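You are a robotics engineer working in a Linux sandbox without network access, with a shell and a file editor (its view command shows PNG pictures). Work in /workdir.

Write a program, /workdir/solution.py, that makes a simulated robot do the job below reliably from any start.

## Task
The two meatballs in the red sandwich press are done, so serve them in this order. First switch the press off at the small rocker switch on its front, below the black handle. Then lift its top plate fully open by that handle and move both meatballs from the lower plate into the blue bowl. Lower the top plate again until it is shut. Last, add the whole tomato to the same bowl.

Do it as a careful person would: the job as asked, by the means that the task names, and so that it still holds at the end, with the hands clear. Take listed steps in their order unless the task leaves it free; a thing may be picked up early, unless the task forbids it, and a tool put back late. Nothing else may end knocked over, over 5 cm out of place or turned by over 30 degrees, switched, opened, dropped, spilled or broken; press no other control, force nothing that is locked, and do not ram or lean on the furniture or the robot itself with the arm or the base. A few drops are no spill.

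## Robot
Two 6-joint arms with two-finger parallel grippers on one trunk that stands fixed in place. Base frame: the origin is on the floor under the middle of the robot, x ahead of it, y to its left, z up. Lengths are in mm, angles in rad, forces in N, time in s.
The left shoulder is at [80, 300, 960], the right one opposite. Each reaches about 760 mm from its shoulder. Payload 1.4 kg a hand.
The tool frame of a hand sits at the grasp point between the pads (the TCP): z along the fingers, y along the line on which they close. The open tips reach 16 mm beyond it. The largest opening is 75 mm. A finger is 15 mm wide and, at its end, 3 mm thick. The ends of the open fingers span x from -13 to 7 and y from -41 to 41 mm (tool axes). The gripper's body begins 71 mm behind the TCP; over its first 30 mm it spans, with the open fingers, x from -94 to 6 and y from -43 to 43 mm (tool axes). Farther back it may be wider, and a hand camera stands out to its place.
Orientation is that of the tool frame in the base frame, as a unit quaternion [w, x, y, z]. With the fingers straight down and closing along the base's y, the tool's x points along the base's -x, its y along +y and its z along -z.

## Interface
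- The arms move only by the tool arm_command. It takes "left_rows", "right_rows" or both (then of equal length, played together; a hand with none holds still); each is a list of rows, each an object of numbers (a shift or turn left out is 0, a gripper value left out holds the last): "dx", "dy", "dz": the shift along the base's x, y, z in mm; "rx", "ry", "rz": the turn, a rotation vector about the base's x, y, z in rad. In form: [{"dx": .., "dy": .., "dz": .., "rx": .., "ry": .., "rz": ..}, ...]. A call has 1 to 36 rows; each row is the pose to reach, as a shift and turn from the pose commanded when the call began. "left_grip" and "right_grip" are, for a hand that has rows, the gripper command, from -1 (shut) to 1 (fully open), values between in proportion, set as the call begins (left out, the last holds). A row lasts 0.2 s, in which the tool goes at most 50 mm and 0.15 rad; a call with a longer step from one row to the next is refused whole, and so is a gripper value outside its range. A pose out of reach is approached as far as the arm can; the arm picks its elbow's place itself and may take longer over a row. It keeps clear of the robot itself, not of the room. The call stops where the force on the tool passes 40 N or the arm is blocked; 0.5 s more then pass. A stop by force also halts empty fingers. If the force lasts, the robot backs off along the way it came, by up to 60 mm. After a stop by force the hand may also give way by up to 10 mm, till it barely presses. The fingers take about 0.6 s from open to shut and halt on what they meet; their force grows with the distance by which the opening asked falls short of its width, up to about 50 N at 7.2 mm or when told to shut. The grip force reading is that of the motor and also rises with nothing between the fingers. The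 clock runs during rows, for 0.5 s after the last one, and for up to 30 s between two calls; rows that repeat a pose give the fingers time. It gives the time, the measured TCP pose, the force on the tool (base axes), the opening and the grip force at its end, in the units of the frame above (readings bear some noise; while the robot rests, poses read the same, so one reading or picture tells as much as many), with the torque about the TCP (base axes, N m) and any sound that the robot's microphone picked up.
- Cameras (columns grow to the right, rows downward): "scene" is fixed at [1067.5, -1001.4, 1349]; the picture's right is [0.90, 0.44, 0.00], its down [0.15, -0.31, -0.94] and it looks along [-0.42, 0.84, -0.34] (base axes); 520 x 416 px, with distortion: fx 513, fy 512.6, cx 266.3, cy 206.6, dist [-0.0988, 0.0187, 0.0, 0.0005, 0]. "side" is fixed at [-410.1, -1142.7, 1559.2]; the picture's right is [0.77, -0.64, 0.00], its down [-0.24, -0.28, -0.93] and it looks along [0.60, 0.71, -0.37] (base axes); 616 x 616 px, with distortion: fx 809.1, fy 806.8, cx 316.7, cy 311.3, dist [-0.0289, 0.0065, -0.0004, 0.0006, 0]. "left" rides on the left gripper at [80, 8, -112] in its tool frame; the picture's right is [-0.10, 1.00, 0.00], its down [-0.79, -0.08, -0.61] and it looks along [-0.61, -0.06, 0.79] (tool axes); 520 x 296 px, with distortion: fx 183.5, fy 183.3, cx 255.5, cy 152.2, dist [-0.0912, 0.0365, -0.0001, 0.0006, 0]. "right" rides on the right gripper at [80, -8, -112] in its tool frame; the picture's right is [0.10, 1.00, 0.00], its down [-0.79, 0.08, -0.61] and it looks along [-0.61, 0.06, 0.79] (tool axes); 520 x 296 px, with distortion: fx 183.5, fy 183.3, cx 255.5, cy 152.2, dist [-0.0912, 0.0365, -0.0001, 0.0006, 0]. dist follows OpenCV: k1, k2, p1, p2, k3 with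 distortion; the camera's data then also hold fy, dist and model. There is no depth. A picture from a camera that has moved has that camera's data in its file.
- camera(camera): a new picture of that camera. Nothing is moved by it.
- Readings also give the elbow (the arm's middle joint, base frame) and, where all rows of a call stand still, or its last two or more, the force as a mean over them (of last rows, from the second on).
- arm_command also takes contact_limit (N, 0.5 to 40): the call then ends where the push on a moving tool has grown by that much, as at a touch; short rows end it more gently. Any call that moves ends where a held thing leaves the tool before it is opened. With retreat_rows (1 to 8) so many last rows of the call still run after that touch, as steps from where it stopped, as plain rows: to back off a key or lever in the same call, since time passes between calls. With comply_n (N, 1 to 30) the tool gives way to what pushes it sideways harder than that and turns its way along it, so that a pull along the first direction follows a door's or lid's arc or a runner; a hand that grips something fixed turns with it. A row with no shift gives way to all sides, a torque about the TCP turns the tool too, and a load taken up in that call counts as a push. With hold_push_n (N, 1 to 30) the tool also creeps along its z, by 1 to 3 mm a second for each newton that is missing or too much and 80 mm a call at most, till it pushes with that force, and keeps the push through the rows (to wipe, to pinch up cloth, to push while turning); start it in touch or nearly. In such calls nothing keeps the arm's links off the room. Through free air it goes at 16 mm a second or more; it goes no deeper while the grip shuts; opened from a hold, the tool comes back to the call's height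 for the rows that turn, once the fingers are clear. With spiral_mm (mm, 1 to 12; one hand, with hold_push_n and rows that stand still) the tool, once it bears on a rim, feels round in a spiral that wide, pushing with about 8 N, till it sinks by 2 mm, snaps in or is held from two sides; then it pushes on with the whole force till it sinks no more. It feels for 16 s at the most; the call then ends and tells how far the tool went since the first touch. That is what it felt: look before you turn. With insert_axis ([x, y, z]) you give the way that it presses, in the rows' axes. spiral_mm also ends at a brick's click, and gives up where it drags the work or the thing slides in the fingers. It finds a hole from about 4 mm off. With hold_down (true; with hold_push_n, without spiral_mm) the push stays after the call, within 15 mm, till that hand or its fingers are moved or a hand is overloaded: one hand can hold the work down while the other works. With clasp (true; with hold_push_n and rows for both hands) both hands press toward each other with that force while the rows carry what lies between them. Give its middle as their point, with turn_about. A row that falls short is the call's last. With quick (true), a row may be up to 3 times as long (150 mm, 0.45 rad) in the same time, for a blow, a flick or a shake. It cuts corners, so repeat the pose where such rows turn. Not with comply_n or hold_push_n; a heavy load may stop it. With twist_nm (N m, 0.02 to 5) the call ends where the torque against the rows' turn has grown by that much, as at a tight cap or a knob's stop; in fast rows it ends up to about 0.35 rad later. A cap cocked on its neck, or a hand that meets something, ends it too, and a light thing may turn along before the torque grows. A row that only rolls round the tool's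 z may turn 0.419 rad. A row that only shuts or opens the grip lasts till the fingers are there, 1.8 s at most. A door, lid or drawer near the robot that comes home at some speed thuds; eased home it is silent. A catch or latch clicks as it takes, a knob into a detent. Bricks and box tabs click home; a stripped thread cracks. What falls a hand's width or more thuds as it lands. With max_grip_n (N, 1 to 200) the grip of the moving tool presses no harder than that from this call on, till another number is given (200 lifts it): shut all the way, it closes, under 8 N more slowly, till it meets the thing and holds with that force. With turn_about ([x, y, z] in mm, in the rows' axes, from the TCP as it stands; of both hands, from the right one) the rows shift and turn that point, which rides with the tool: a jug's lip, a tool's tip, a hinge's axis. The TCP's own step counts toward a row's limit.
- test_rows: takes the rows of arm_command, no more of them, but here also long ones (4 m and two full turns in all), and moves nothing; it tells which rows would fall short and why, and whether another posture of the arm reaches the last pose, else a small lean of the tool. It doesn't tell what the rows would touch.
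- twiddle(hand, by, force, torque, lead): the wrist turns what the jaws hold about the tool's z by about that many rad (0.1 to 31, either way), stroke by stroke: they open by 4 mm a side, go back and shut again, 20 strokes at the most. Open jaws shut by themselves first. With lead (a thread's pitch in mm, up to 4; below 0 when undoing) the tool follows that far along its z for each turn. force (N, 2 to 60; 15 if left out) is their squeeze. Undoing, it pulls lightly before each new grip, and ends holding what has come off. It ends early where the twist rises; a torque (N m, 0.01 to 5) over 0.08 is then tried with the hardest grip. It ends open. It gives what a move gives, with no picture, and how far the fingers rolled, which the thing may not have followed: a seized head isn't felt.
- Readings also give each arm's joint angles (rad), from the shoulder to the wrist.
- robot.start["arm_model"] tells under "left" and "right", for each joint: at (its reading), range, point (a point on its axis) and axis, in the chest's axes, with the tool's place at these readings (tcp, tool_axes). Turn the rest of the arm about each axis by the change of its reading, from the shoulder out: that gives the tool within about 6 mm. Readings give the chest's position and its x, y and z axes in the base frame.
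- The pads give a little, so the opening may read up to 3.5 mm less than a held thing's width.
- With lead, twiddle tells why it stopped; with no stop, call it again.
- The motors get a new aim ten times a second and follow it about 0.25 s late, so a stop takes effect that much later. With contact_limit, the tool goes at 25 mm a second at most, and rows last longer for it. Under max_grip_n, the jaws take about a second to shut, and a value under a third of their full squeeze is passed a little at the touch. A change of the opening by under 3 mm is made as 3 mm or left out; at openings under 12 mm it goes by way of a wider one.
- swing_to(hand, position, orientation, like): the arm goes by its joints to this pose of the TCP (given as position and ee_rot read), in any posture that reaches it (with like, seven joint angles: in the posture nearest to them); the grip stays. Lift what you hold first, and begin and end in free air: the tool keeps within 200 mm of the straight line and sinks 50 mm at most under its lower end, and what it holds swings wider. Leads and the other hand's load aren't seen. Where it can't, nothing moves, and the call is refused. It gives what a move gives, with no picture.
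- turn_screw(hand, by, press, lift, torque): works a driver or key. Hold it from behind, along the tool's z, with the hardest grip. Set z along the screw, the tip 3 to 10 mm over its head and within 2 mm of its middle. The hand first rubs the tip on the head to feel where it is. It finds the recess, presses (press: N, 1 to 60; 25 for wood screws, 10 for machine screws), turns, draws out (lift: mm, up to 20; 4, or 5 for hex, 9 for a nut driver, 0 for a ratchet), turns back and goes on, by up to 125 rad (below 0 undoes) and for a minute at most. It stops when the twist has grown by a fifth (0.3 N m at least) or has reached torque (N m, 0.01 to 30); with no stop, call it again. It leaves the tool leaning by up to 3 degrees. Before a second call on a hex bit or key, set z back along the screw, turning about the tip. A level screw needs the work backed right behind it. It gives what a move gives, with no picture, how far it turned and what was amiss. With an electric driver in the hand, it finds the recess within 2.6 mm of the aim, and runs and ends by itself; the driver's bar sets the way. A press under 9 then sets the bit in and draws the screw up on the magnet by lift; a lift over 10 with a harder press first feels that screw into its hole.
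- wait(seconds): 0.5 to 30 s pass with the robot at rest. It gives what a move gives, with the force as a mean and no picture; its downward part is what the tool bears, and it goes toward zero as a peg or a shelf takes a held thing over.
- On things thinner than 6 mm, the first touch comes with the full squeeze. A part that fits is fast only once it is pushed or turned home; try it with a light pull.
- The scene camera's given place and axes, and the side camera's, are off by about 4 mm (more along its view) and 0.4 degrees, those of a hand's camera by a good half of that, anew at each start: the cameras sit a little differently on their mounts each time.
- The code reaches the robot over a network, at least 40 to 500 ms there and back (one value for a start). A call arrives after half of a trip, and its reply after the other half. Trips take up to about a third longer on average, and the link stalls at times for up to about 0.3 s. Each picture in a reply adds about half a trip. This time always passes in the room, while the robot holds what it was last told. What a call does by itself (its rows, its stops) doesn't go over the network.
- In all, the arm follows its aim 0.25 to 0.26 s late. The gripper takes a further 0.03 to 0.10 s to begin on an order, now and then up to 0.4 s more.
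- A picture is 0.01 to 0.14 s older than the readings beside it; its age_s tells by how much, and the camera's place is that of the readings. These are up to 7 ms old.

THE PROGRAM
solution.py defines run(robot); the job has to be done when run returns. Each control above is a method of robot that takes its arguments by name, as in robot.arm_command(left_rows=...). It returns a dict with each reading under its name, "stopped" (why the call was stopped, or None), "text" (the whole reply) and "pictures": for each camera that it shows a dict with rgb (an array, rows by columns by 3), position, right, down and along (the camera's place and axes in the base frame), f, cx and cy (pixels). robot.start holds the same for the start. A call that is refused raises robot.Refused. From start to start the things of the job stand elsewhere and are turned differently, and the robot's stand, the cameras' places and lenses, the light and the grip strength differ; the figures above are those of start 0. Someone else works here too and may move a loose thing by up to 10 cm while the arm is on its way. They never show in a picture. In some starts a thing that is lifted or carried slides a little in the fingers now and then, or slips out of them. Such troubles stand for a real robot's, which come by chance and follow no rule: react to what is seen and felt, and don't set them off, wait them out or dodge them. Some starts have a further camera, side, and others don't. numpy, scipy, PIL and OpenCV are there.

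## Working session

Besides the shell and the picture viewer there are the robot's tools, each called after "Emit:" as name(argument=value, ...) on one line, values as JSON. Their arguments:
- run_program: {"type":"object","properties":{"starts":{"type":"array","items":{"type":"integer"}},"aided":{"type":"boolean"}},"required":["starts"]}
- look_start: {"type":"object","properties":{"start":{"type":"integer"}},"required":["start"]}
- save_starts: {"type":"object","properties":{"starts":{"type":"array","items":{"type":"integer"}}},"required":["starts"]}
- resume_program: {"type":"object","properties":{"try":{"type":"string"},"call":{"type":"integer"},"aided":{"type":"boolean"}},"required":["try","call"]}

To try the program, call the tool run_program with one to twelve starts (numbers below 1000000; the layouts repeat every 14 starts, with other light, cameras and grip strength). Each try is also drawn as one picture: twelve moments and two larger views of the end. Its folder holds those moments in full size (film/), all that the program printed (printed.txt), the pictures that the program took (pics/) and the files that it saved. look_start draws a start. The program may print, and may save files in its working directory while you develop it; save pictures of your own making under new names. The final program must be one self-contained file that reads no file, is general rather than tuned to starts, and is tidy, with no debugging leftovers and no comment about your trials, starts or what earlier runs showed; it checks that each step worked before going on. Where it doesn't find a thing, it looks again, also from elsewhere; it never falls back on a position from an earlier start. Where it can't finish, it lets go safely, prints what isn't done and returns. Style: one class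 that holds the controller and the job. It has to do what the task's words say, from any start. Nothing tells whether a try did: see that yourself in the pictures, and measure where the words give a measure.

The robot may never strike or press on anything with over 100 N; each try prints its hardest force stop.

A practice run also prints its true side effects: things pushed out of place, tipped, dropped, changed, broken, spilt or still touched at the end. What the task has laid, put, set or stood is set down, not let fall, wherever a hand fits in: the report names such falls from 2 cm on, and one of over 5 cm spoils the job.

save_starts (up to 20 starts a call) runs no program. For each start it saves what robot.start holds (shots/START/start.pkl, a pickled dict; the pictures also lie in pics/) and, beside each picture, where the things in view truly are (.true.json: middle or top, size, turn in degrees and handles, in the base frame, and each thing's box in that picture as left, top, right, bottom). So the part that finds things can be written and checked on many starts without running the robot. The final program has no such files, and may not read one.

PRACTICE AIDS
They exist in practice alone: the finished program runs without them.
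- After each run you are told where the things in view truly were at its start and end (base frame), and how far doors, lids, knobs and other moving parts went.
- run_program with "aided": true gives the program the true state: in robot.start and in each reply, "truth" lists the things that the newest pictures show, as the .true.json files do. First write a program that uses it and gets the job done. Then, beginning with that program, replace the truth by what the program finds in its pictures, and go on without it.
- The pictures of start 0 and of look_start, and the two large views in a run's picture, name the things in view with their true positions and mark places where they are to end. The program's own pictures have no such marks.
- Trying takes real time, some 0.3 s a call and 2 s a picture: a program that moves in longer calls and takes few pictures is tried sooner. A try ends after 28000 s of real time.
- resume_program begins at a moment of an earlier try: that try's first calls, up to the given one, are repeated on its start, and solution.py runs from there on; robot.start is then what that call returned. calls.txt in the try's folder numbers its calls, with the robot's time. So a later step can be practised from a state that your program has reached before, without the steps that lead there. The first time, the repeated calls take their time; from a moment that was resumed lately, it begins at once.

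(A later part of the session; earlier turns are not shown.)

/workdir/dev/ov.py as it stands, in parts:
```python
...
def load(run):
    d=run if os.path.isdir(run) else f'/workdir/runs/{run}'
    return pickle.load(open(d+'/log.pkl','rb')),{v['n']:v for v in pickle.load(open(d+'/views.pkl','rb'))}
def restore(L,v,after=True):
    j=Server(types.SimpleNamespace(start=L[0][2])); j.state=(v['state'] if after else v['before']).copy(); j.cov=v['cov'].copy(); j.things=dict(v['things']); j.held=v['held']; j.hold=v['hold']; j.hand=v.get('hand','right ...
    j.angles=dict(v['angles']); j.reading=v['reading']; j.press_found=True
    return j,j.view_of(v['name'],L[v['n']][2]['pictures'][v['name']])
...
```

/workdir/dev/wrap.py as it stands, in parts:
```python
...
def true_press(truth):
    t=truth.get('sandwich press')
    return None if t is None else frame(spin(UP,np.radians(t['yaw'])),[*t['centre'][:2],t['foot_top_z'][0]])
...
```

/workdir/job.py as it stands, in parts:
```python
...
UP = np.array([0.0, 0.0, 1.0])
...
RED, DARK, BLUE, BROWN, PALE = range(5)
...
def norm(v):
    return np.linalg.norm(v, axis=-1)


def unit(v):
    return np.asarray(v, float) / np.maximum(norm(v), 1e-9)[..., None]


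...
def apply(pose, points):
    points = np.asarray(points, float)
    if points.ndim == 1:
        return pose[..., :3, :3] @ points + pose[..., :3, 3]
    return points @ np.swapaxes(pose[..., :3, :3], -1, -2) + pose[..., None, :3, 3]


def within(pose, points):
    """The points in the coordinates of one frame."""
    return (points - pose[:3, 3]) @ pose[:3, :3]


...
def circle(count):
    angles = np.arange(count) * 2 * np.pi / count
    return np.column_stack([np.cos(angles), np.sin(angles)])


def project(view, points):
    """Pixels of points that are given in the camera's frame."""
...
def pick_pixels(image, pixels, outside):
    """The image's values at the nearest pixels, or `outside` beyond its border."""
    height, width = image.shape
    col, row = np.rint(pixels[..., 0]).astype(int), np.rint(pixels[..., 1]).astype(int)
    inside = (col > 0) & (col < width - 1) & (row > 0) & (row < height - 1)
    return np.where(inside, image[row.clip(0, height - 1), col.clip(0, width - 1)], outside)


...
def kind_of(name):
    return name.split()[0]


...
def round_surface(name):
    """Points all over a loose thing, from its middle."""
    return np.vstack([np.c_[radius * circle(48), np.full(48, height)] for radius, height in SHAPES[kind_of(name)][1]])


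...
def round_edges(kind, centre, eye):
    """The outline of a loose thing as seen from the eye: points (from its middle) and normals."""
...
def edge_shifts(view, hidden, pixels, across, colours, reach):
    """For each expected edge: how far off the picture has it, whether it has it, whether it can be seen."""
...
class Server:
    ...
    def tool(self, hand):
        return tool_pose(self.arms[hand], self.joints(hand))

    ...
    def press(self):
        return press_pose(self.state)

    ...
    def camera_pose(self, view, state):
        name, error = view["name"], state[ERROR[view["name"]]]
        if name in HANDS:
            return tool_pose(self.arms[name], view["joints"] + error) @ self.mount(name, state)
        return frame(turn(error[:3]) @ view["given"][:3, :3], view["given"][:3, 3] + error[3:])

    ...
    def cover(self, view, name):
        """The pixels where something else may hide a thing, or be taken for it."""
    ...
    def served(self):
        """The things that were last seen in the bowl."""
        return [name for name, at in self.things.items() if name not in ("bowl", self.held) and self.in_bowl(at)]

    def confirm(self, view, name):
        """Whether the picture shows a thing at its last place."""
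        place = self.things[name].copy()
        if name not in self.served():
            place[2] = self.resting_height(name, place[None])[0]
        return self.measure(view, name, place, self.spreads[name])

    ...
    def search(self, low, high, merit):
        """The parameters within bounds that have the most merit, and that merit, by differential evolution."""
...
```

View /workdir/v/ov.png

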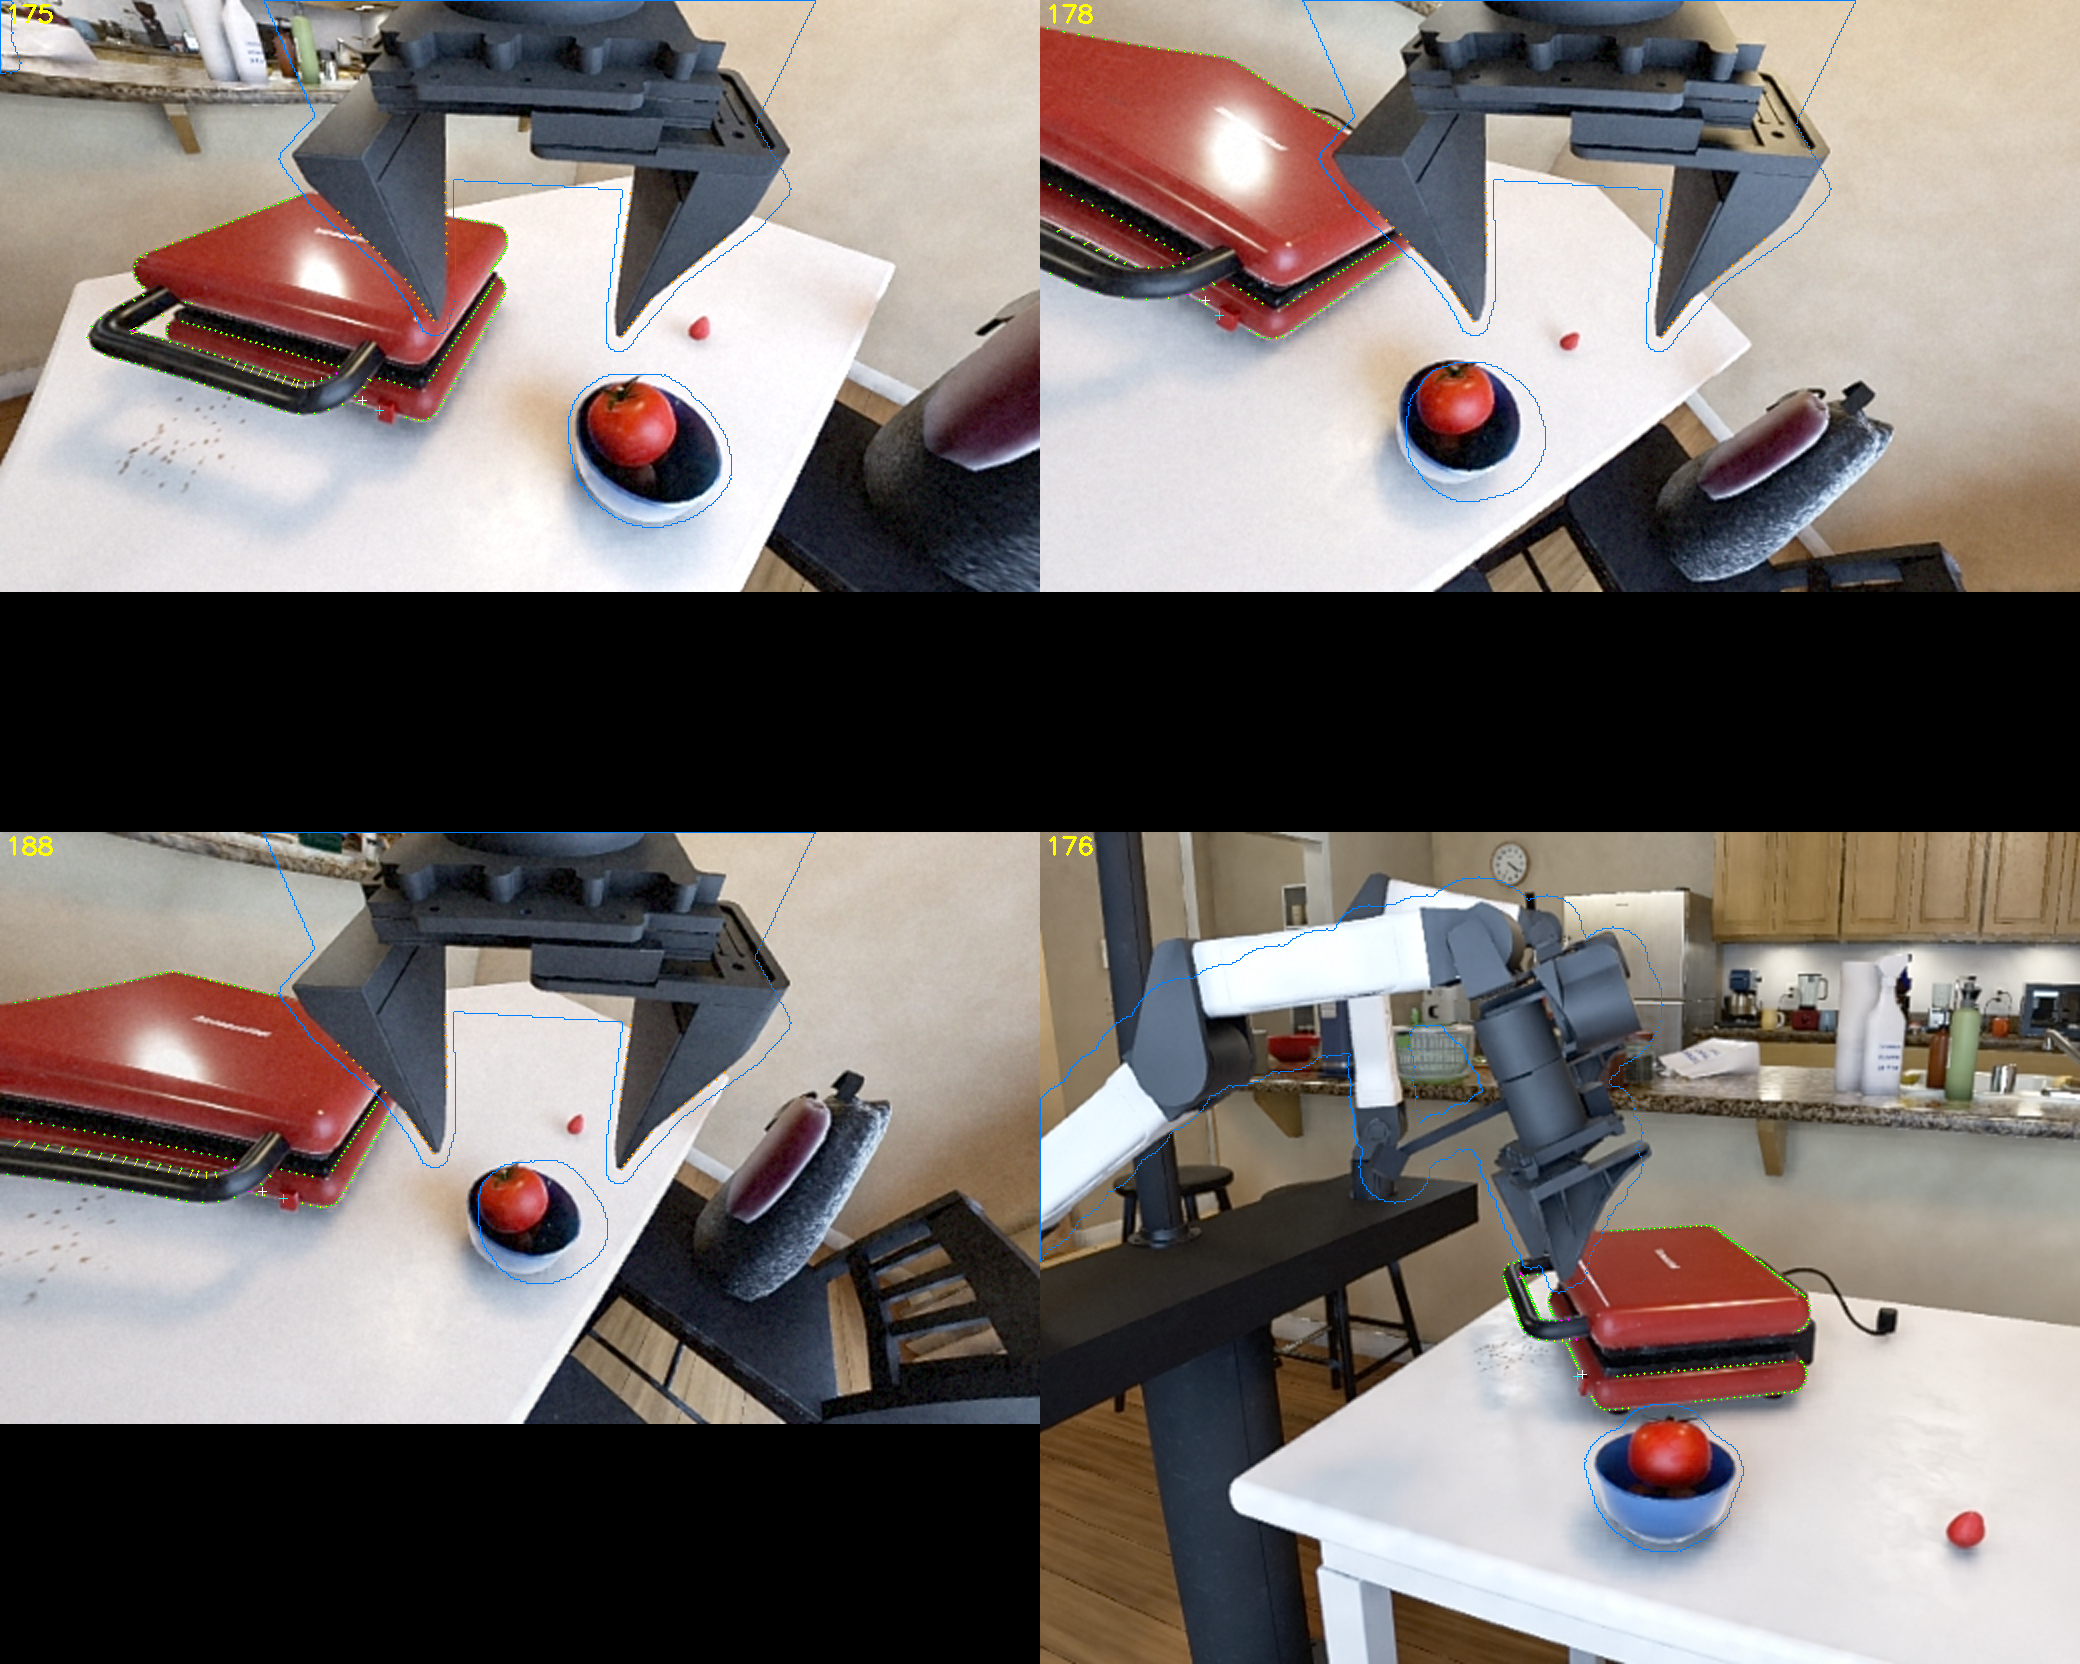

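```bash
cd /workdir/dev; cat aims.py; python - <<'E'
import pickle,numpy as np
np.set_printoptions(precision=1,suppress=True,linewidth=200)
L=pickle.load(open('/workdir/runs/016_start7/log.pkl','rb'))
for i in range(108,119):
    n,k,o=L[i]
    if n=='camera':
        print(i,n,[(t['name'][:8],t['centre'],t.get('tilt')) for t in o['truth'] if 'meat' in t['name'] or 'bowl' in t['name']]);continue
    print(i,n,{a:b for a,b in k.items() if 'rows' not in a},[np.array(list(r.values()))*[1,1,1,57,57,57] for r in k.get('right_rows',[])][-3:])
    print('    ',o['right_position'],np.degrees(o['right_joint angles']),o['right_contact_force'],o['right_ft_torque'],[(t['name'][:8],t['centre'],t.get('tilt')) for t in o['truth'] if 'meat' in t['name'] or 'bowl' in t['name']])
print(L[115][2]['text'])
E
```

```text
from ov import *
np.set_printoptions(precision=3,suppress=True,linewidth=200)
L,V=load('/workdir/runs/'+sys.argv[1]); arms={h:arm_of(L[0][2],h) for h in HANDS}
cmd={h:arms[h]['tool'].copy() for h in HANDS}; w={h:75 for h in HANDS}; held={h:False for h in HANDS}
for i,(n,k,o) in enumerate(L):
    if n=='arm_command':
        h='left' if 'left_rows' in k else 'right'
        r=np.array(list(k[h+'_rows'][-1].values()))
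        cmd[h]=frame(turn(r[3:])@cmd[h][:3,:3],cmd[h][:3,3]+r[:3]); q=np.array(o[h+'_joint angles'])[JOINTS]
        g=k.get(h+'_grip')
        if o['stopped'] or (g is not None and g>-1 and held[h]): cmd[h]=tool_pose(arms[h],q)
        if g is not None: held[h]= g==-1 and o[h+'_grip_width']>5
        if int(sys.argv[2])<=i<=int(sys.argv[3]): print(i,'aim',inverse(arms[h],cmd[h])[0],cmd[h][:3,3].round(1),'lag',inverse(arms[h],cmd[h])[0]-q,o[h+'_position'],o[h+'_ft_torque'])
    elif n=='camera' and int(sys.argv[2])<=i<=int(sys.argv[3]) and k['camera'] in HANDS:
        print(i,'   q',V[i]['angles'][k['camera']],'err',np.degrees(V[i]['state'][ERROR[k['camera']]]).round(1))
108 arm_command {} [array([ 190.6, -288.5,  -61.8,    2.9,   -1.8,  -41.8]), array([ 197. , -310.9,  -64.9,    3.2,   -2. ,  -44.5]), array([ 199.9, -322.2,  -66.5,    3.3,   -2.2,  -45.9])]
     [697.4, -181.1, 860.9] [ 9.9 60.9  0.  50.5 21.  87.2 -0.2] [-14.6, -1.7, -0.4] [0.03, 0.02, 0.03] [('meatball', [753.0, -183.0, 761.0], 3), ('blue ric', [735.0, -182.0, 768.0], 0), ('meatball', [709.0, -180.0, 836.0], 5)]
109 camera [('meatball', [753.0, -183.0, 761.0], 3), ('blue ric', [735.0, -182.0, 768.0], 0), ('meatball', [709.0, -180.0, 836.0], 5)]
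110 arm_command {} [array([ 13.5,  -3.1, -18. ,  -0.3,  -1. ,   0.3]), array([ 17.4,  -4.3, -27.7,  -0.3,  -1. ,   0.3]), array([ 19.4,  -5. , -32.6,  -0.4,  -1. ,   0.3])]
     [720.5, -185.0, 833.8] [ 9.2 68.9  0.  42.  19.7 87.2 -0.3] [-16.2, -2.3, 0.8] [0.07, -0.09, -0.03] [('meatball', [753.0, -183.0, 761.0], 3), ('blue ric', [735.0, -182.0, 768.0], 0), ('meatball', [731.0, -184.0, 809.0], 7)]
111 camera [('meatball', [753.0, -183.0, 761.0], 3), ('blue ric', [735.0, -182.0, 768.0], 0), ('meatball', [730.0, -184.0, 809.0], 7)]
112 arm_command {} [array([ 2.2,  1.8, -6. , -0.1,  0.3,  0.4]), array([  2.1,   1.6, -14.5,  -0.3,   0.8,   0.5]), array([  2.1,   1.5, -18.8,  -0.3,   1.1,   0.6])]
     [719.5, -183.8, 808.6] [ 9.3 72.7  0.  39.1 20.5 87.  -0.9] [-14.2, -2.0, 0.1] [0.01, -0.1, -0.02] [('meatball', [753.0, -183.0, 761.0], 3), ('blue ric', [735.0, -182.0, 768.0], 0), ('meatball', [727.0, -184.0, 783.0], 5)]
113 camera [('meatball', [753.0, -183.0, 761.0], 3), ('blue ric', [735.0, -182.0, 768.0], 0), ('meatball', [728.0, -184.0, 785.0], 5)]
114 arm_command {} [array([ 1.6,  1.5, -1.5,  0.1,  0.1, -0.3]), array([ 4.7,  1.7, -7.6,  0.2,  0.1, -0.5]), array([  6.4,   1.7, -10.7,   0.2,   0.2,  -0.5])]
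     [739.9, -180.1, 826.4] [ 9.3 77.4  0.  27.9 23.1 87.  -0.6] [-12.5, -2.2, 2.3] [0.01, 0.06, 0.0] [('meatball', [755.0, -179.0, 770.0], 16), ('blue ric', [734.0, -183.0, 772.0], 8), ('meatball', [724.0, -185.0, 769.0], 5)]
115 wait {'seconds': 3} []
     [720.8, -182.7, 780.3] [ 9.3 79.6  0.  30.6 24.2 87.  -0.7] [15.2, 3.6, -2.1] [-0.06, 0.18, -0.02] [('meatball', [757.0, -178.0, 771.0], 15), ('blue ric', [735.0, -183.0, 771.0], 7), ('meatball', [726.0, -184.0, 770.0], 5)]
116 camera [('meatball', [758.0, -178.0, 771.0], 14), ('blue ric', [736.0, -183.0, 770.0], 5), ('meatball', [728.0, -184.0, 771.0], 6)]
117 arm_command {'max_grip_n': 200, 'right_grip': 0.05600000000000005} [array([0., 0., 0., 0., 0., 0.]), array([0., 0., 0., 0., 0., 0.]), array([0., 0., 0., 0., 0., 0.])]
     [728.3, -181.6, 797.3] [ 9.3 78.1  0.  31.2 22.6 87.  -0.7] [1.8, 0.7, -1.0] [0.02, 0.02, 0.01] [('meatball', [748.0, -182.0, 766.0], 8), ('blue ric', [734.0, -183.0, 771.0], 8), ('meatball', [716.0, -189.0, 763.0], 41)]
118 arm_command {} [array([-24.2,  -5.5,  57.1,   0.1,  -0.4,   0.1]), array([-27.4,  -6.1,  64. ,   0.1,  -0.4,   0.1]), array([-31.1,  -6.6,  65.9,  -0. ,   0.2,   0.1])]
     [693.7, -187.8, 854.6] [ 9.3 60.9  0.  51.1 21.7 86.9 -0.7] [10.7, 2.2, -0.1] [-0.04, 0.02, -0.01] [('meatball', [750.0, -183.0, 761.0], 0), ('blue ric', [738.0, -183.0, 768.0], 0), ('meatball', [718.0, -189.0, 762.0], 34)]
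clock: 206.4
left_position: [351.5, 424.9, 1002.0]
left_ee_rot: [0.175, -0.185, 0.966, 0.05]
left_contact_force: [0.6, 0.2, -0.1]
left_mean force: [2.7, 0.64, 0.93]
left_ft_torque: [-0.02, 0.02, 0.01]
left_grip_width: 74.7
left_finger_force: 0.0
left_joint angles: [-0.387, 0.003, 0.0, 1.735, 1.038, 1.599, -0.016]
left_elbow: [79.0, 308.0, 1223.9]
right_position: [720.8, -182.7, 780.3]
right_ee_rot: [0.384, -0.091, 0.917, 0.054]
right_contact_force: [15.2, 3.6, -2.1]
right_mean force: [-23.06, -3.64, 1.56]
right_ft_torque: [-0.06, 0.18, -0.02]
right_grip_width: 29.6
right_finger_force: 6.8
right_joint angles: [0.162, 1.389, 0.0, 0.534, 0.422, 1.518, -0.012]
right_elbow: [335.9, -255.0, 1007.8]
chest position: [-0.1, -0.0, 959.9]
chest axes: [[1.0, 0.0, 0.0], [0.0, 1.0, 0.0], [0.0, 0.0, 1.0]]
stops so far: 1, the hardest at 40 N
stopped (right hand): the force on the tool passed its limit at 40 N (the readings are from after the stop); the commanded pose is now the measured one
```

```bash
cd /workdir/dev; cat ov.py; cat > hts.py <<'E'
from ov import *
import glob,re
# hts.py run: planned, estimated and true height of the held thing at each look of a placing
for pat in sys.argv[1:]:
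  for d in sorted(glob.glob('/workdir/runs/'+pat+'*'),key=lambda x:(x.split('_start')[0],int(x.split('_start')[1].split('_')[0]))):
    L,V=load(d); lines=open(d+'/debug.txt').read().split('\n'); print('==',os.path.basename(d)); out=''
    for l in lines:
        if l.startswith('PLAN place z'):
            if out: print(out)
            m=re.search(r'z \[(.*?)\].*at \[(.*?)\]',l); at=np.array(m.group(2).split(),float); z=np.array(m.group(1).split(),float)
            out=f'  plan h {28+at[2]:.0f} xy {at[:2].round()} p{np.degrees(np.arcsin(-z[2]/100)):.0f}:'
        m=re.match(r'\[(\d+)\] look right',l)
        if m and out:
            v=V[int(m.group(1))]
            if v['held']:
                j,_=restore(L,v); e=apply(j.tool('right'),j.hold)-j.things['bowl']+28*UP
                tr=L[v['n']][2]['truth']; b=[np.array(t['centre']) for t in tr if 'bowl' in t['name']]; c=[np.array(t['centre']) for t in tr if t['name']==kind_of(v['held'])]
                if b and c:
                    c=min(c,key=lambda x:norm(x-j.tool('right')[:3,3]))-b[0]+28*UP
                    out+=f' {e[2]:.0f}/{c[2]:.0f}'; last=f' dxy {(e-c)[:2].round()}'
            elif out: print(out+last); out=''
E
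python hts.py 016
```

```text
import sys,pickle,types,os
sys.path.insert(0,'/workdir')
import numpy as np,cv2,job
from job import *
np.set_printoptions(precision=2,suppress=True,linewidth=200)
def load(run):
    d=run if os.path.isdir(run) else f'/workdir/runs/{run}'
    return pickle.load(open(d+'/log.pkl','rb')),{v['n']:v for v in pickle.load(open(d+'/views.pkl','rb'))}
def restore(L,v,after=True):
    j=Server(types.SimpleNamespace(start=L[0][2])); j.state=(v['state'] if after else v['before']).copy(); j.cov=v['cov'].copy(); j.things=dict(v['things']); j.held=v['held']; j.hold=v['hold']; j.hand=v.get('hand','right'); j.spreads=dict(v.get('spreads',{k:np.eye(2)*6 for k in j.things}))
    j.angles=dict(v['angles']); j.reading=v['reading']; j.press_found=True
    return j,j.view_of(v['name'],L[v['n']][2]['pictures'][v['name']])
def draw(j,view,sc=2,marks=True,gamma=0.7):
    im=(255*(view['rgb'][...,::-1]/255.)**gamma).astype(np.uint8)
    hid=view['robot']|j.things_mask(view,j.things)
    im=cv2.resize(im,None,fx=sc,fy=sc,interpolation=cv2.INTER_CUBIC)
    if marks:
        cs,_=cv2.findContours(cv2.resize(hid.astype(np.uint8),None,fx=sc,fy=sc,interpolation=cv2.INTER_NEAREST),cv2.RETR_LIST,cv2.CHAIN_APPROX_SIMPLE); cv2.drawContours(im,cs,-1,(255,128,0),1)
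        cam=j.camera_pose(view,j.state); K=np.linalg.inv(j.press())@cam
        X,N,C,_=press_edges(j.state[4],K[:3,3]); px=project(view,within(K,X)); ac=unit(project(view,within(K,X+.3*N))-px)
        sh,fo,se=edge_shifts(view,hid,px,ac,C,4)
        P=lambda p:tuple(int(x) for x in (p+.5)*sc)
        for p,a,s,f,e in zip(px,ac,sh,fo,se):
            if e:
                cv2.circle(im,P(p),1,(0,255,0) if f else (255,0,255),-1)
                if f: cv2.line(im,P(p),P(p+a*s),(0,255,255),1)
        for X,c in((ROCKER,(255,255,0)),(LAMP,(255,255,255))):
            x=within(K,X)
            if x[2]>0: cv2.drawMarker(im,P(project(view,x)),c,cv2.MARKER_CROSS,8)
        if view['name'] in HANDS:
            for p in project(view,within(j.mount(view['name'],j.state),finger_edges(j.width(view['name']))[0])): cv2.circle(im,P(p),1,(0,160,255),-1)
    return im
if __name__=='__main__':
    L,V=load(sys.argv[1]); sc=float(sys.argv[2]); marks=int(sys.argv[3]); ims=[]
    for n in map(int,sys.argv[4:]):
        j,view=restore(L,V[n]); im=draw(j,view,sc,marks)
        if view['name'] in HANDS: im=np.ascontiguousarray(im[::-1,::-1])
        cv2.putText(im,str(n),(5,22),0,.8,(0,255,255),2); ims.append(im)
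    cols=max(1,int(2100//ims[0].shape[1])); h=max(i.shape[0] for i in ims); w=max(i.shape[1] for i in ims)
    M=np.zeros((-(-len(ims)//cols)*h,min(cols,len(ims))*w,3),np.uint8)
    for k,i in enumerate(ims): M[k//cols*h:k//cols*h+i.shape[0],k%cols*w:k%cols*w+i.shape[1]]=i
    cv2.imwrite('/workdir/v/ov.png',M)
== 016_start0
  plan h 50 xy [-2.  1.] p29: 116/115 75/79 54/59 54/59 dxy [-6.  0.]
  plan h 51 xy [1. 0.] p30: 110/108 75/75 60/60 57/58 dxy [-1.  2.]
  plan h 63 xy [1. 0.] p27: 116/116 82/83 71/73 71/73 64/65 dxy [3. 5.]
== 016_start1
  plan h 45 xy [11. -0.] p25: 101/103 71/71 59/60 49/50 dxy [-0.  1.]
  plan h 52 xy [-2. -3.] p28: 110/101 72/65 66/58 57/49 55/47 dxy [-3.  0.]
  plan h 63 xy [1. 0.] p26: 115/112 82/82 73/71 67/66 67/66 dxy [0. 1.]
== 016_start2
  plan h 28 xy [4. 0.] p50: 98/97 60/61 49/49 41/42 41/42 dxy [2. 2.]
  plan h 39 xy [20. 21.] p28: 102/107 61/67 51/58 41/47 dxy [-1. -2.]
  plan h 60 xy [14.  3.] p47: 114/116 86/88 68/71 58/59 dxy [-2.  2.]
== 016_start3
  plan h 28 xy [4. 1.] p68: 100/97 51/47 43/38 32/28 dxy [-4. -1.]
  plan h 37 xy [-18.  -7.] p72: 111/107 62/57 52/47 44/40 41/36 dxy [-6. -1.]
  plan h 64 xy [2. 3.] p62: 117/118 86/86 73/73 64/65 dxy [-1.  1.]
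== 016_start4
  plan h 23 xy [4. 1.] p73: 90/95 48/54 40/46 29/35 25/31 dxy [-0.  0.]
  plan h 37 xy [26.  5.] p59: 96/101 67/73 48/53 38/43 dxy [6. 1.]
  plan h 62 xy [1. 2.] p62: 114/114 83/85 69/71 64/66 dxy [0. 1.]
== 016_start5
  plan h 23 xy [-3. -1.] p51: 86/70 57/43 39/26 34/21 35/21 dxy [ 2. -0.]
  plan h 38 xy [-15. -23.] p75: 106/103 67/65 52/51 41/39 dxy [-3. -2.]
  plan h 63 xy [1. 1.] p62: 123/121 86/86 70/70 67/66 dxy [1. 1.]
== 016_start7
  plan h 23 xy [10.  2.] p40: 71/74 50/55 28/31 dxy [-8.  1.]
  plan h 39 xy [-10.  -2.] p47: 102/96 74/69 50/45 36/29 dxy [-2.  3.]
  plan h 64 xy [5. 2.] p41: 120/119 87/85 74/71 70/67 68/64 dxy [1. 3.]
== 016_start8
  plan h 31 xy [14.  2.] p31: 96/88 54/49 44/38 32/27 dxy [-2.  1.]
  plan h 43 xy [-7. -1.] p39: 103/105 68/70 52/54 44/46 40/42 dxy [-6.  2.]
  plan h 63 xy [ 0. -1.] p37: 118/119 86/88 71/72 66/67 67/66 dxy [-1.  1.]
== 016_start9
  plan h 41 xy [20. -4.] p28: 100/101 62/65 52/55 44/46 dxy [2. 1.]
  plan h 48 xy [-9.  3.] p34: 107/108 79/83 58/63 53/54 dxy [-3.  2.]
  plan h 63 xy [ 2. -2.] p33: 116/120 89/93 70/74 69/70 dxy [-4. -0.]
== 016_start10
  plan h 23 xy [-2. -1.] p55: 86/90 52/59 38/45 28/35 26/32 dxy [-0. -1.]
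  plan h 37 xy [-23.  -3.] p62: 97/103 63/71 46/53 33/40 34/42 dxy [-7.  1.]
  plan h 63 xy [-1.  1.] p56: 123/124 91/91 77/77 66/66 dxy [2. 2.]
== 016_start12
  plan h 47 xy [ 0. -2.] p28: 108/104 71/72 58/59 47/48 dxy [-3.  0.]
  plan h 48 xy [-9. -1.] p32: 110/110 70/73 62/63 52/55 dxy [-10.   1.]
  plan h 63 xy [-0. -0.] p29: 120/119 85/85 72/70 66/66 dxy [-1.  3.]
== 016_start13
  plan h 33 xy [10. -0.] p28: dxy [-1.  3.]
  plan h 41 xy [9. 2.] p27: 102/111 60/70 51/60 44/53 dxy [-5.  0.]
  plan h 50 xy [12. -4.] p26: 111/107 75/72 63/60 52/48 dxy [-7.  2.]
  plan h 61 xy [-9. -3.] p33: 115/109 83/78 70/62 70/64 69/63 dxy [-4. -1.]
```

```bash
cd /workdir/dev; cat > rim.py <<'E'
from ov import *
import glob,sys
from wrap import true_press
rng=np.random.default_rng(0)
res=[]
for d in sorted(glob.glob('/workdir/runs/016*')):
    L,V=load(d)
    for n,v in V.items():
        if 'bowl' not in v['things'] or not v['aligned']: continue
        tr=L[n][2]['truth']; b=[np.array(t['centre']) for t in tr if 'bowl' in t['name']]; P=true_press({t['name']:t for t in tr})
        if not b or P is None: continue
        j,view=restore(L,v); cam=j.camera_pose(view,j.state)
        true=apply(j.press(),within(P,b[0]))
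        if v['name']=='left' or (v['name']=='right' and norm(cam[:3,3]-true)>380): continue
        px=project(view,within(cam,true[None]+round_surface('bowl')[-48:]))
        if (~pick_pixels(j.cover(view,'bowl'),px,True)).mean()<0.5: continue
        img=view['rgb'].astype(np.float32); pal=img.min(2); white=img[pal>=np.percentile(pal,85)].mean(0); r,g,bb=np.moveaxis(img*np.clip(white.mean()/white,.8,1.25),-1,0)
        start=true+np.r_[rng.normal(0,4,2),0]; row=[d[-7:],n,v['name'],'tomato' in j.served()]; things=dict(j.things)
        for k in (1,1.3,2):
            view['level'][BLUE]=bb-k*r; j.things=dict(things); j.things['bowl']=start.copy(); j.spreads['bowl']=25*np.eye(2)
            ok=j.confirm(view,'bowl'); row.append((ok,j.things['bowl']-true,j.dbg))
        res.append(row)
pickle.dump(res,open('/tmp/rim.pkl','wb'))
for cam in ('right','scene','side'):
  for tom in (False,True):
    R=[r for r in res if r[2]==cam and r[3]==tom]
    if not R: continue
    for k in (4,5,6):
        ok=np.array([r[k][0] for r in R]); e=np.array([r[k][1] for r in R])[ok]
        print(cam,tom,k,len(R),'ok',ok.mean().round(3),'mean',e.mean(0),'sd',e.std(0),'max',np.abs(e).max(0),'swell',np.mean([r[k][2][0] for r in R]).round(2),'matches',np.percentile([r[k][2][1] for r in R],[5,50]))
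E
time python rim.py
```

```text
right False 4 225 ok 0.889 mean [ 1.8 -0.5 -1.2] sd [2.6 1.7 1. ] max [12.1  6.8  4. ] swell -0.12 matches [10. 24.]
right False 5 225 ok 0.92 mean [ 1.7 -0.3 -1.2] sd [2.7 2.  1. ] max [15.1 13.4  4.3] swell -0.12 matches [11. 25.]
right False 6 225 ok 0.898 mean [ 1.6 -0.1 -1.2] sd [2.5 1.8 1. ] max [15.3  6.8  4.6] swell -0.11 matches [11. 25.]
right True 4 20 ok 0.8 mean [ 0.4 -1.3 -0.5] sd [0.9 0.9 1. ] max [1.6 2.9 2.1] swell 0.05 matches [ 8.  22.5]
right True 5 20 ok 0.85 mean [ 0.4 -0.7 -1. ] sd [0.8 1.  0.9] max [1.8 2.5 2.4] swell -0.05 matches [ 9.7 23. ]
right True 6 20 ok 0.85 mean [ 0.5 -0.3 -1.1] sd [0.9 1.1 0.9] max [2.6 2.4 2.7] swell -0.11 matches [ 9.7 22. ]
scene False 4 199 ok 1.0 mean [ 1.6 -0.5 -1.6] sd [1.3 2.1 1.1] max [4.8 6.8 4.5] swell -0.16 matches [22. 29.]
scene False 5 199 ok 1.0 mean [ 1.6 -0.1 -1.5] sd [1.1 2.  1.1] max [4.1 6.8 4.2] swell -0.18 matches [25.9 29. ]
scene False 6 199 ok 1.0 mean [ 1.5  0.  -1.4] sd [1. 2. 1.] max [3.8 6.5 4. ] swell -0.16 matches [25. 29.]
scene True 4 11 ok 1.0 mean [ 2.9 -1.5 -1.8] sd [0.4 1.4 0.7] max [3.5 3.7 2.9] swell -0.1 matches [22. 22.]
scene True 5 11 ok 1.0 mean [ 2.8 -1.2 -1.6] sd [0.4 1.5 0.7] max [3.4 3.3 2.7] swell -0.11 matches [22. 22.]
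scene True 6 11 ok 1.0 mean [ 2.8 -1.1 -1.5] sd [0.4 1.5 0.7] max [3.4 3.2 2.6] swell -0.11 matches [22. 22.]
side True 4 5 ok 0.6 mean [ 0.7  0.3 -0.6] sd [0.1 0.6 0.2] max [0.9 1.  0.8] swell 0.1 matches [ 9.4 13. ]
side True 5 5 ok 1.0 mean [-0.3  1.7 -0.1] sd [1.5 0.6 1. ] max [2.9 2.1 1.7] swell -0.16 matches [12.8 17. ]
side True 6 5 ok 0.6 mean [ 0.4  1.8 -0.6] sd [1.  0.6 0.6] max [1.1 2.3 1.1] swell -0.18 matches [ 9.8 16. ]
real	0m26.501s
user	0m26.487s
sys	0m0.175s
```

```bash
cd /workdir/dev; python - <<'E'
import pickle,numpy as np
np.set_printoptions(precision=0,suppress=True)
res=pickle.load(open('/tmp/rim.pkl','rb'))
for r in res:
    if r[2]=='right' and not r[5][0]: print(r[:4],[(x[0],round(x[2][0],1),int(x[2][1]),round(float(x[2][2]),2)) for x in r[4:]])
from ov import *
L,V=load('016_start10'); j,view=restore(L,V[175]); cam=j.camera_pose(view,j.state)
c=project(view,within(cam,j.things['bowl']+[0,0,27])).astype(int); print(c)
print(view['rgb'][c[1],c[0]-45:c[0]+45:3].T)
print(view['has'][BLUE][c[1],c[0]-45:c[0]+45:3]*1)
E
```

```text
['_start0', 70, 'right', False] [(False, np.float64(-0.0), 10, 0.67), (False, np.float64(0.0), 11, 0.73), (False, np.float64(0.0), 11, 0.73)]
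['_start1', 59, 'right', False] [(False, np.float64(0.0), 8, 0.5), (False, np.float64(-0.0), 8, 0.5), (False, np.float64(0.1), 8, 0.5)]
['_start1', 61, 'right', False] [(False, np.float64(0.0), 8, 0.53), (False, np.float64(-0.2), 8, 0.53), (False, np.float64(0.0), 8, 0.53)]
['_start1', 63, 'right', False] [(False, np.float64(-0.0), 2, 0.13), (False, np.float64(-0.0), 2, 0.13), (False, np.float64(-0.0), 2, 0.13)]
['_start1', 161, 'right', False] [(True, np.float64(0.0), 14, 0.5), (False, np.float64(-0.1), 11, 0.39), (False, np.float64(-0.0), 12, 0.43)]
['start10', 175, 'right', True] [(False, np.float64(-0.1), 10, 0.43), (False, np.float64(-0.1), 11, 0.48), (False, np.float64(-0.2), 11, 0.48)]
['start10', 178, 'right', True] [(False, np.float64(0.2), 8, 0.4), (False, np.float64(0.1), 10, 0.5), (False, np.float64(0.1), 10, 0.5)]
['start10', 188, 'right', True] [(False, np.float64(0.1), 7, 0.37), (False, np.float64(-0.0), 4, 0.22), (False, np.float64(-0.0), 4, 0.22)]
['start12', 119, 'right', False] [(False, np.float64(0.1), 12, 0.43), (False, np.float64(0.1), 12, 0.43), (False, np.float64(0.1), 12, 0.43)]
['start13', 68, 'right', False] [(False, np.float64(-0.0), 9, 0.6), (False, np.float64(-0.1), 8, 0.53), (False, np.float64(0.0), 11, 0.73)]
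['start13', 194, 'right', False] [(False, np.float64(0.1), 12, 0.43), (False, np.float64(0.0), 12, 0.43), (False, np.float64(0.1), 12, 0.43)]
['_start2', 68, 'right', False] [(False, np.float64(-0.2), 10, 0.71), (False, np.float64(-0.2), 10, 0.71), (False, np.float64(-0.2), 10, 0.71)]
['_start2', 70, 'right', False] [(False, np.float64(-0.2), 10, 0.71), (False, np.float64(-0.1), 10, 0.71), (False, np.float64(-0.1), 10, 0.71)]
['_start2', 82, 'right', False] [(True, np.float64(-0.6), 21, 0.75), (False, np.float64(-0.0), 11, 0.38), (True, np.float64(-0.5), 24, 0.86)]
['_start5', 177, 'right', False] [(False, np.float64(0.0), 19, 0.86), (False, np.float64(0.0), 21, 0.95), (False, np.float64(0.0), 21, 0.95)]
['_start5', 179, 'right', False] [(False, np.float64(-0.1), 20, 0.91), (False, np.float64(-0.1), 21, 0.95), (False, np.float64(-0.1), 21, 0.95)]
['_start7', 65, 'right', False] [(False, np.float64(-0.1), 8, 0.57), (False, np.float64(-0.1), 11, 0.73), (False, np.float64(-0.1), 11, 0.73)]
['_start7', 174, 'right', False] [(False, np.float64(0.1), 8, 0.29), (False, np.float64(0.1), 8, 0.29), (False, np.float64(0.1), 8, 0.29)]
['_start7', 176, 'right', False] [(False, np.float64(0.0), 9, 0.32), (False, np.float64(0.1), 9, 0.32), (False, np.float64(0.1), 8, 0.29)]
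['_start7', 178, 'right', False] [(False, np.float64(0.0), 10, 0.34), (False, np.float64(0.1), 11, 0.38), (False, np.float64(0.1), 11, 0.38)]
['_start8', 64, 'right', False] [(False, np.float64(-0.0), 9, 0.64), (False, np.float64(-0.0), 9, 0.64), (False, np.float64(0.0), 9, 0.64)]
[195  77]
[[242 246 244 245 162  38  34  13   9   2   6 195 206 212 220 207 196 188 192 159 131 110  87  65  32   1   0  93 171 179]
 [241 242 246 241 163  32  30  18   7   4   1  80  53  81 108  91  67  48  54  22  15   9   6  10   2   0   1  87 138 144]
 [248 249 253 251 184  49  47  33  19  10   5  81  54  90 124 101  68  39  47   9   5   9   6   8  13   5   9  88 109 114]]
[0 0 0 0 0 1 1 1 1 1 0 0 0 0 0 0 0 0 0 0 0 0 0 0 0 0 1 0 0 0]
```

```bash
cd /workdir/dev; python - <<'E'
s=open('rim.py').read()
s=s.replace("for k in (1,1.3,2):\n            view['level'][BLUE]=bb-k*r;","has=view['has'][BLUE].copy(); br=np.maximum(np.maximum(r,g),bb)\n        for k,T in ((1.3,20),(1.3,35),(1.5,60)):\n            view['has'][BLUE]=has|(br<T)&(bb>r-4); view['level'][BLUE]=bb-k*r;")
s+='''
for r in res:
    if r[2]=='right' and not r[5][0]: print(r[:4],[(x[0],round(float(x[2][0]),1),int(x[2][1]),round(float(x[2][2]),2)) for x in r[4:]])
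'''
open('rim.py','w').write(s)
E
python rim.py
```

```text
right False 4 225 ok 0.929 mean [ 1.6 -0.3 -1.2] sd [2.6 2.  1. ] max [15.1 13.4  4.3] swell -0.12 matches [11. 25.]
right False 5 225 ok 0.924 mean [ 1.7 -0.2 -1.2] sd [2.4 1.8 1. ] max [15.1  6.8  4.3] swell -0.12 matches [11. 25.]
right False 6 225 ok 0.924 mean [ 1.6 -0.2 -1.2] sd [2.4 1.7 1. ] max [12.8  6.8  4.8] swell -0.11 matches [12. 25.]
right True 4 20 ok 0.95 mean [ 0.5 -0.6 -1. ] sd [1.1 1.1 0.7] max [4.2 2.5 2.5] swell -0.06 matches [11.8 23.5]
right True 5 20 ok 0.95 mean [ 0.5 -0.6 -1. ] sd [1.1 1.1 0.7] max [4.2 2.5 2.5] swell -0.06 matches [11.8 23.5]
right True 6 20 ok 0.95 mean [ 0.6 -0.4 -1.1] sd [1.2 1.1 0.7] max [4.5 2.4 2.6] swell -0.1 matches [11.8 24. ]
scene False 4 199 ok 1.0 mean [ 1.6 -0.1 -1.5] sd [1.1 2.  1.1] max [4.1 6.8 4.2] swell -0.18 matches [25.9 29. ]
scene False 5 199 ok 1.0 mean [ 1.6 -0.1 -1.5] sd [1.1 2.  1.1] max [4.1 6.8 4.2] swell -0.18 matches [25.9 29. ]
scene False 6 199 ok 1.0 mean [ 1.6 -0.  -1.5] sd [1.  2.  1.1] max [4.  6.6 4.1] swell -0.18 matches [25. 29.]
scene True 4 11 ok 1.0 mean [ 2.8 -1.2 -1.6] sd [0.4 1.5 0.7] max [3.4 3.3 2.7] swell -0.11 matches [22. 22.]
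scene True 5 11 ok 1.0 mean [ 2.8 -1.2 -1.6] sd [0.4 1.5 0.7] max [3.4 3.3 2.7] swell -0.11 matches [22. 22.]
scene True 6 11 ok 1.0 mean [ 2.8 -1.1 -1.5] sd [0.4 1.5 0.7] max [3.4 3.3 2.6] swell -0.11 matches [22. 22.]
side True 4 5 ok 1.0 mean [-0.1  1.4 -0.1] sd [1.6 0.5 1. ] max [2.9 1.9 1.7] swell -0.18 matches [12.8 19. ]
side True 5 5 ok 1.0 mean [ 0.   1.2 -0.1] sd [1.5 0.4 1. ] max [2.9 1.6 1.7] swell -0.18 matches [12.2 19. ]
side True 6 5 ok 0.8 mean [ 0.6  1.4 -0.6] sd [0.6 0.5 0.5] max [1.1 1.8 1. ] swell -0.21 matches [11.2 19. ]
['_start0', 70, 'right', False] [(False, 0.0, 11, 0.73), (False, 0.0, 11, 0.73), (False, 0.0, 11, 0.73)]
['_start1', 59, 'right', False] [(False, -0.0, 8, 0.5), (False, -0.0, 8, 0.5), (False, 0.1, 10, 0.62)]
['_start1', 61, 'right', False] [(False, -0.2, 8, 0.53), (False, -0.2, 8, 0.53), (False, 0.0, 8, 0.53)]
['_start1', 63, 'right', False] [(False, -0.0, 2, 0.13), (False, -0.0, 2, 0.13), (False, -0.0, 2, 0.13)]
['_start1', 65, 'right', False] [(True, -0.3, 13, 0.93), (False, -0.3, 13, 0.93), (False, -0.3, 13, 0.93)]
['_start1', 161, 'right', False] [(False, -0.1, 11, 0.39), (False, -0.1, 11, 0.39), (False, -0.0, 11, 0.39)]
['start10', 188, 'right', True] [(False, 0.1, 9, 0.47), (False, 0.1, 9, 0.47), (False, 0.0, 8, 0.44)]
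['start12', 119, 'right', False] [(False, 0.1, 12, 0.43), (False, 0.1, 12, 0.43), (False, 0.1, 12, 0.43)]
['start13', 68, 'right', False] [(False, -0.1, 8, 0.53), (False, -0.1, 8, 0.53), (False, 0.0, 11, 0.73)]
['start13', 194, 'right', False] [(False, 0.0, 12, 0.43), (False, 0.0, 12, 0.43), (False, 0.1, 12, 0.43)]
['_start2', 68, 'right', False] [(False, -0.2, 10, 0.71), (False, -0.2, 10, 0.71), (False, -0.2, 11, 0.79)]
['_start2', 70, 'right', False] [(False, -0.1, 10, 0.71), (False, -0.1, 10, 0.71), (False, -0.1, 10, 0.71)]
['_start2', 82, 'right', False] [(False, -0.0, 11, 0.38), (False, -0.0, 11, 0.38), (False, -0.0, 12, 0.41)]
['_start7', 65, 'right', False] [(False, -0.1, 11, 0.73), (False, -0.1, 11, 0.73), (False, -0.1, 11, 0.73)]
['_start7', 174, 'right', False] [(False, 0.1, 8, 0.29), (False, 0.1, 8, 0.29), (False, -0.0, 12, 0.43)]
['_start7', 176, 'right', False] [(False, 0.1, 9, 0.32), (False, 0.1, 7, 0.25), (False, 0.1, 5, 0.18)]
['_start7', 178, 'right', False] [(False, 0.1, 11, 0.38), (False, 0.0, 12, 0.41), (False, 0.0, 12, 0.41)]
['_start8', 64, 'right', False] [(False, -0.0, 9, 0.64), (False, -0.0, 9, 0.64), (False, 0.0, 9, 0.64)]
```

```bash
cd /workdir/dev; cat > rimv.py <<'E'
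from ov import *
from wrap import true_press
ims=[]
for run,n in (('016_start7',174),('016_start7',178),('016_start12',119),('016_start2',82),('016_start1',161),('016_start10',188)):
    L,V=load(run); j,view=restore(L,V[n]); cam=j.camera_pose(view,j.state)
    tr=L[n][2]['truth']; b=[np.array(t['centre']) for t in tr if 'bowl' in t['name']]; P=true_press({t['name']:t for t in tr})
    true=apply(j.press(),within(P,b[0])); print(run,n,j.things['bowl']-true)
    c=j.things['bowl'] if n!=188 else true
    X,N=round_edges('bowl',c,cam[:3,3]); px=project(view,within(cam,c+X)); ac=unit(project(view,within(cam,c+X+.3*N))-px)
    hid=j.cover(view,'bowl'); sh,fo,se=edge_shifts(view,hid,px,ac,np.full(len(px),BLUE),6)
    im=(255*(view['rgb'][...,::-1]/255.)**.7).astype(np.uint8); sc=4
    im=cv2.resize(im,None,fx=sc,fy=sc,interpolation=cv2.INTER_CUBIC); Pp=lambda p:tuple(int(x) for x in (p+.5)*sc)
    for p,a,s,f,e in zip(px,ac,sh,fo,se):
        cv2.circle(im,Pp(p),3,(0,255,0) if f else (255,0,255) if e else (128,128,128),-1)
        if f: cv2.line(im,Pp(p),Pp(p+a*s),(0,255,255),1)
    m=(project(view,within(cam,c+[0,0,20]))*sc).astype(int); im=np.pad(im,((300,300),(300,300),(0,0)))
    ims.append(im[m[1]:m[1]+600,m[0]:m[0]+600][::-1,::-1])
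cv2.imwrite('/workdir/v/ov.png',np.vstack([np.hstack(ims[:3]),np.hstack(ims[3:])]))
E
python rimv.py
```

```text
016_start7 174 [-2.5 -3.5 -2.1]
016_start7 178 [-0.4 -2.2 -2.5]
016_start12 119 [ 3.8 -1.3 -1.2]
016_start2 82 [ 3.  -0.9 -0.8]
016_start1 161 [ 4.  -0.8  0.2]
016_start10 188 [  8.1 -17.1   3.4]
```

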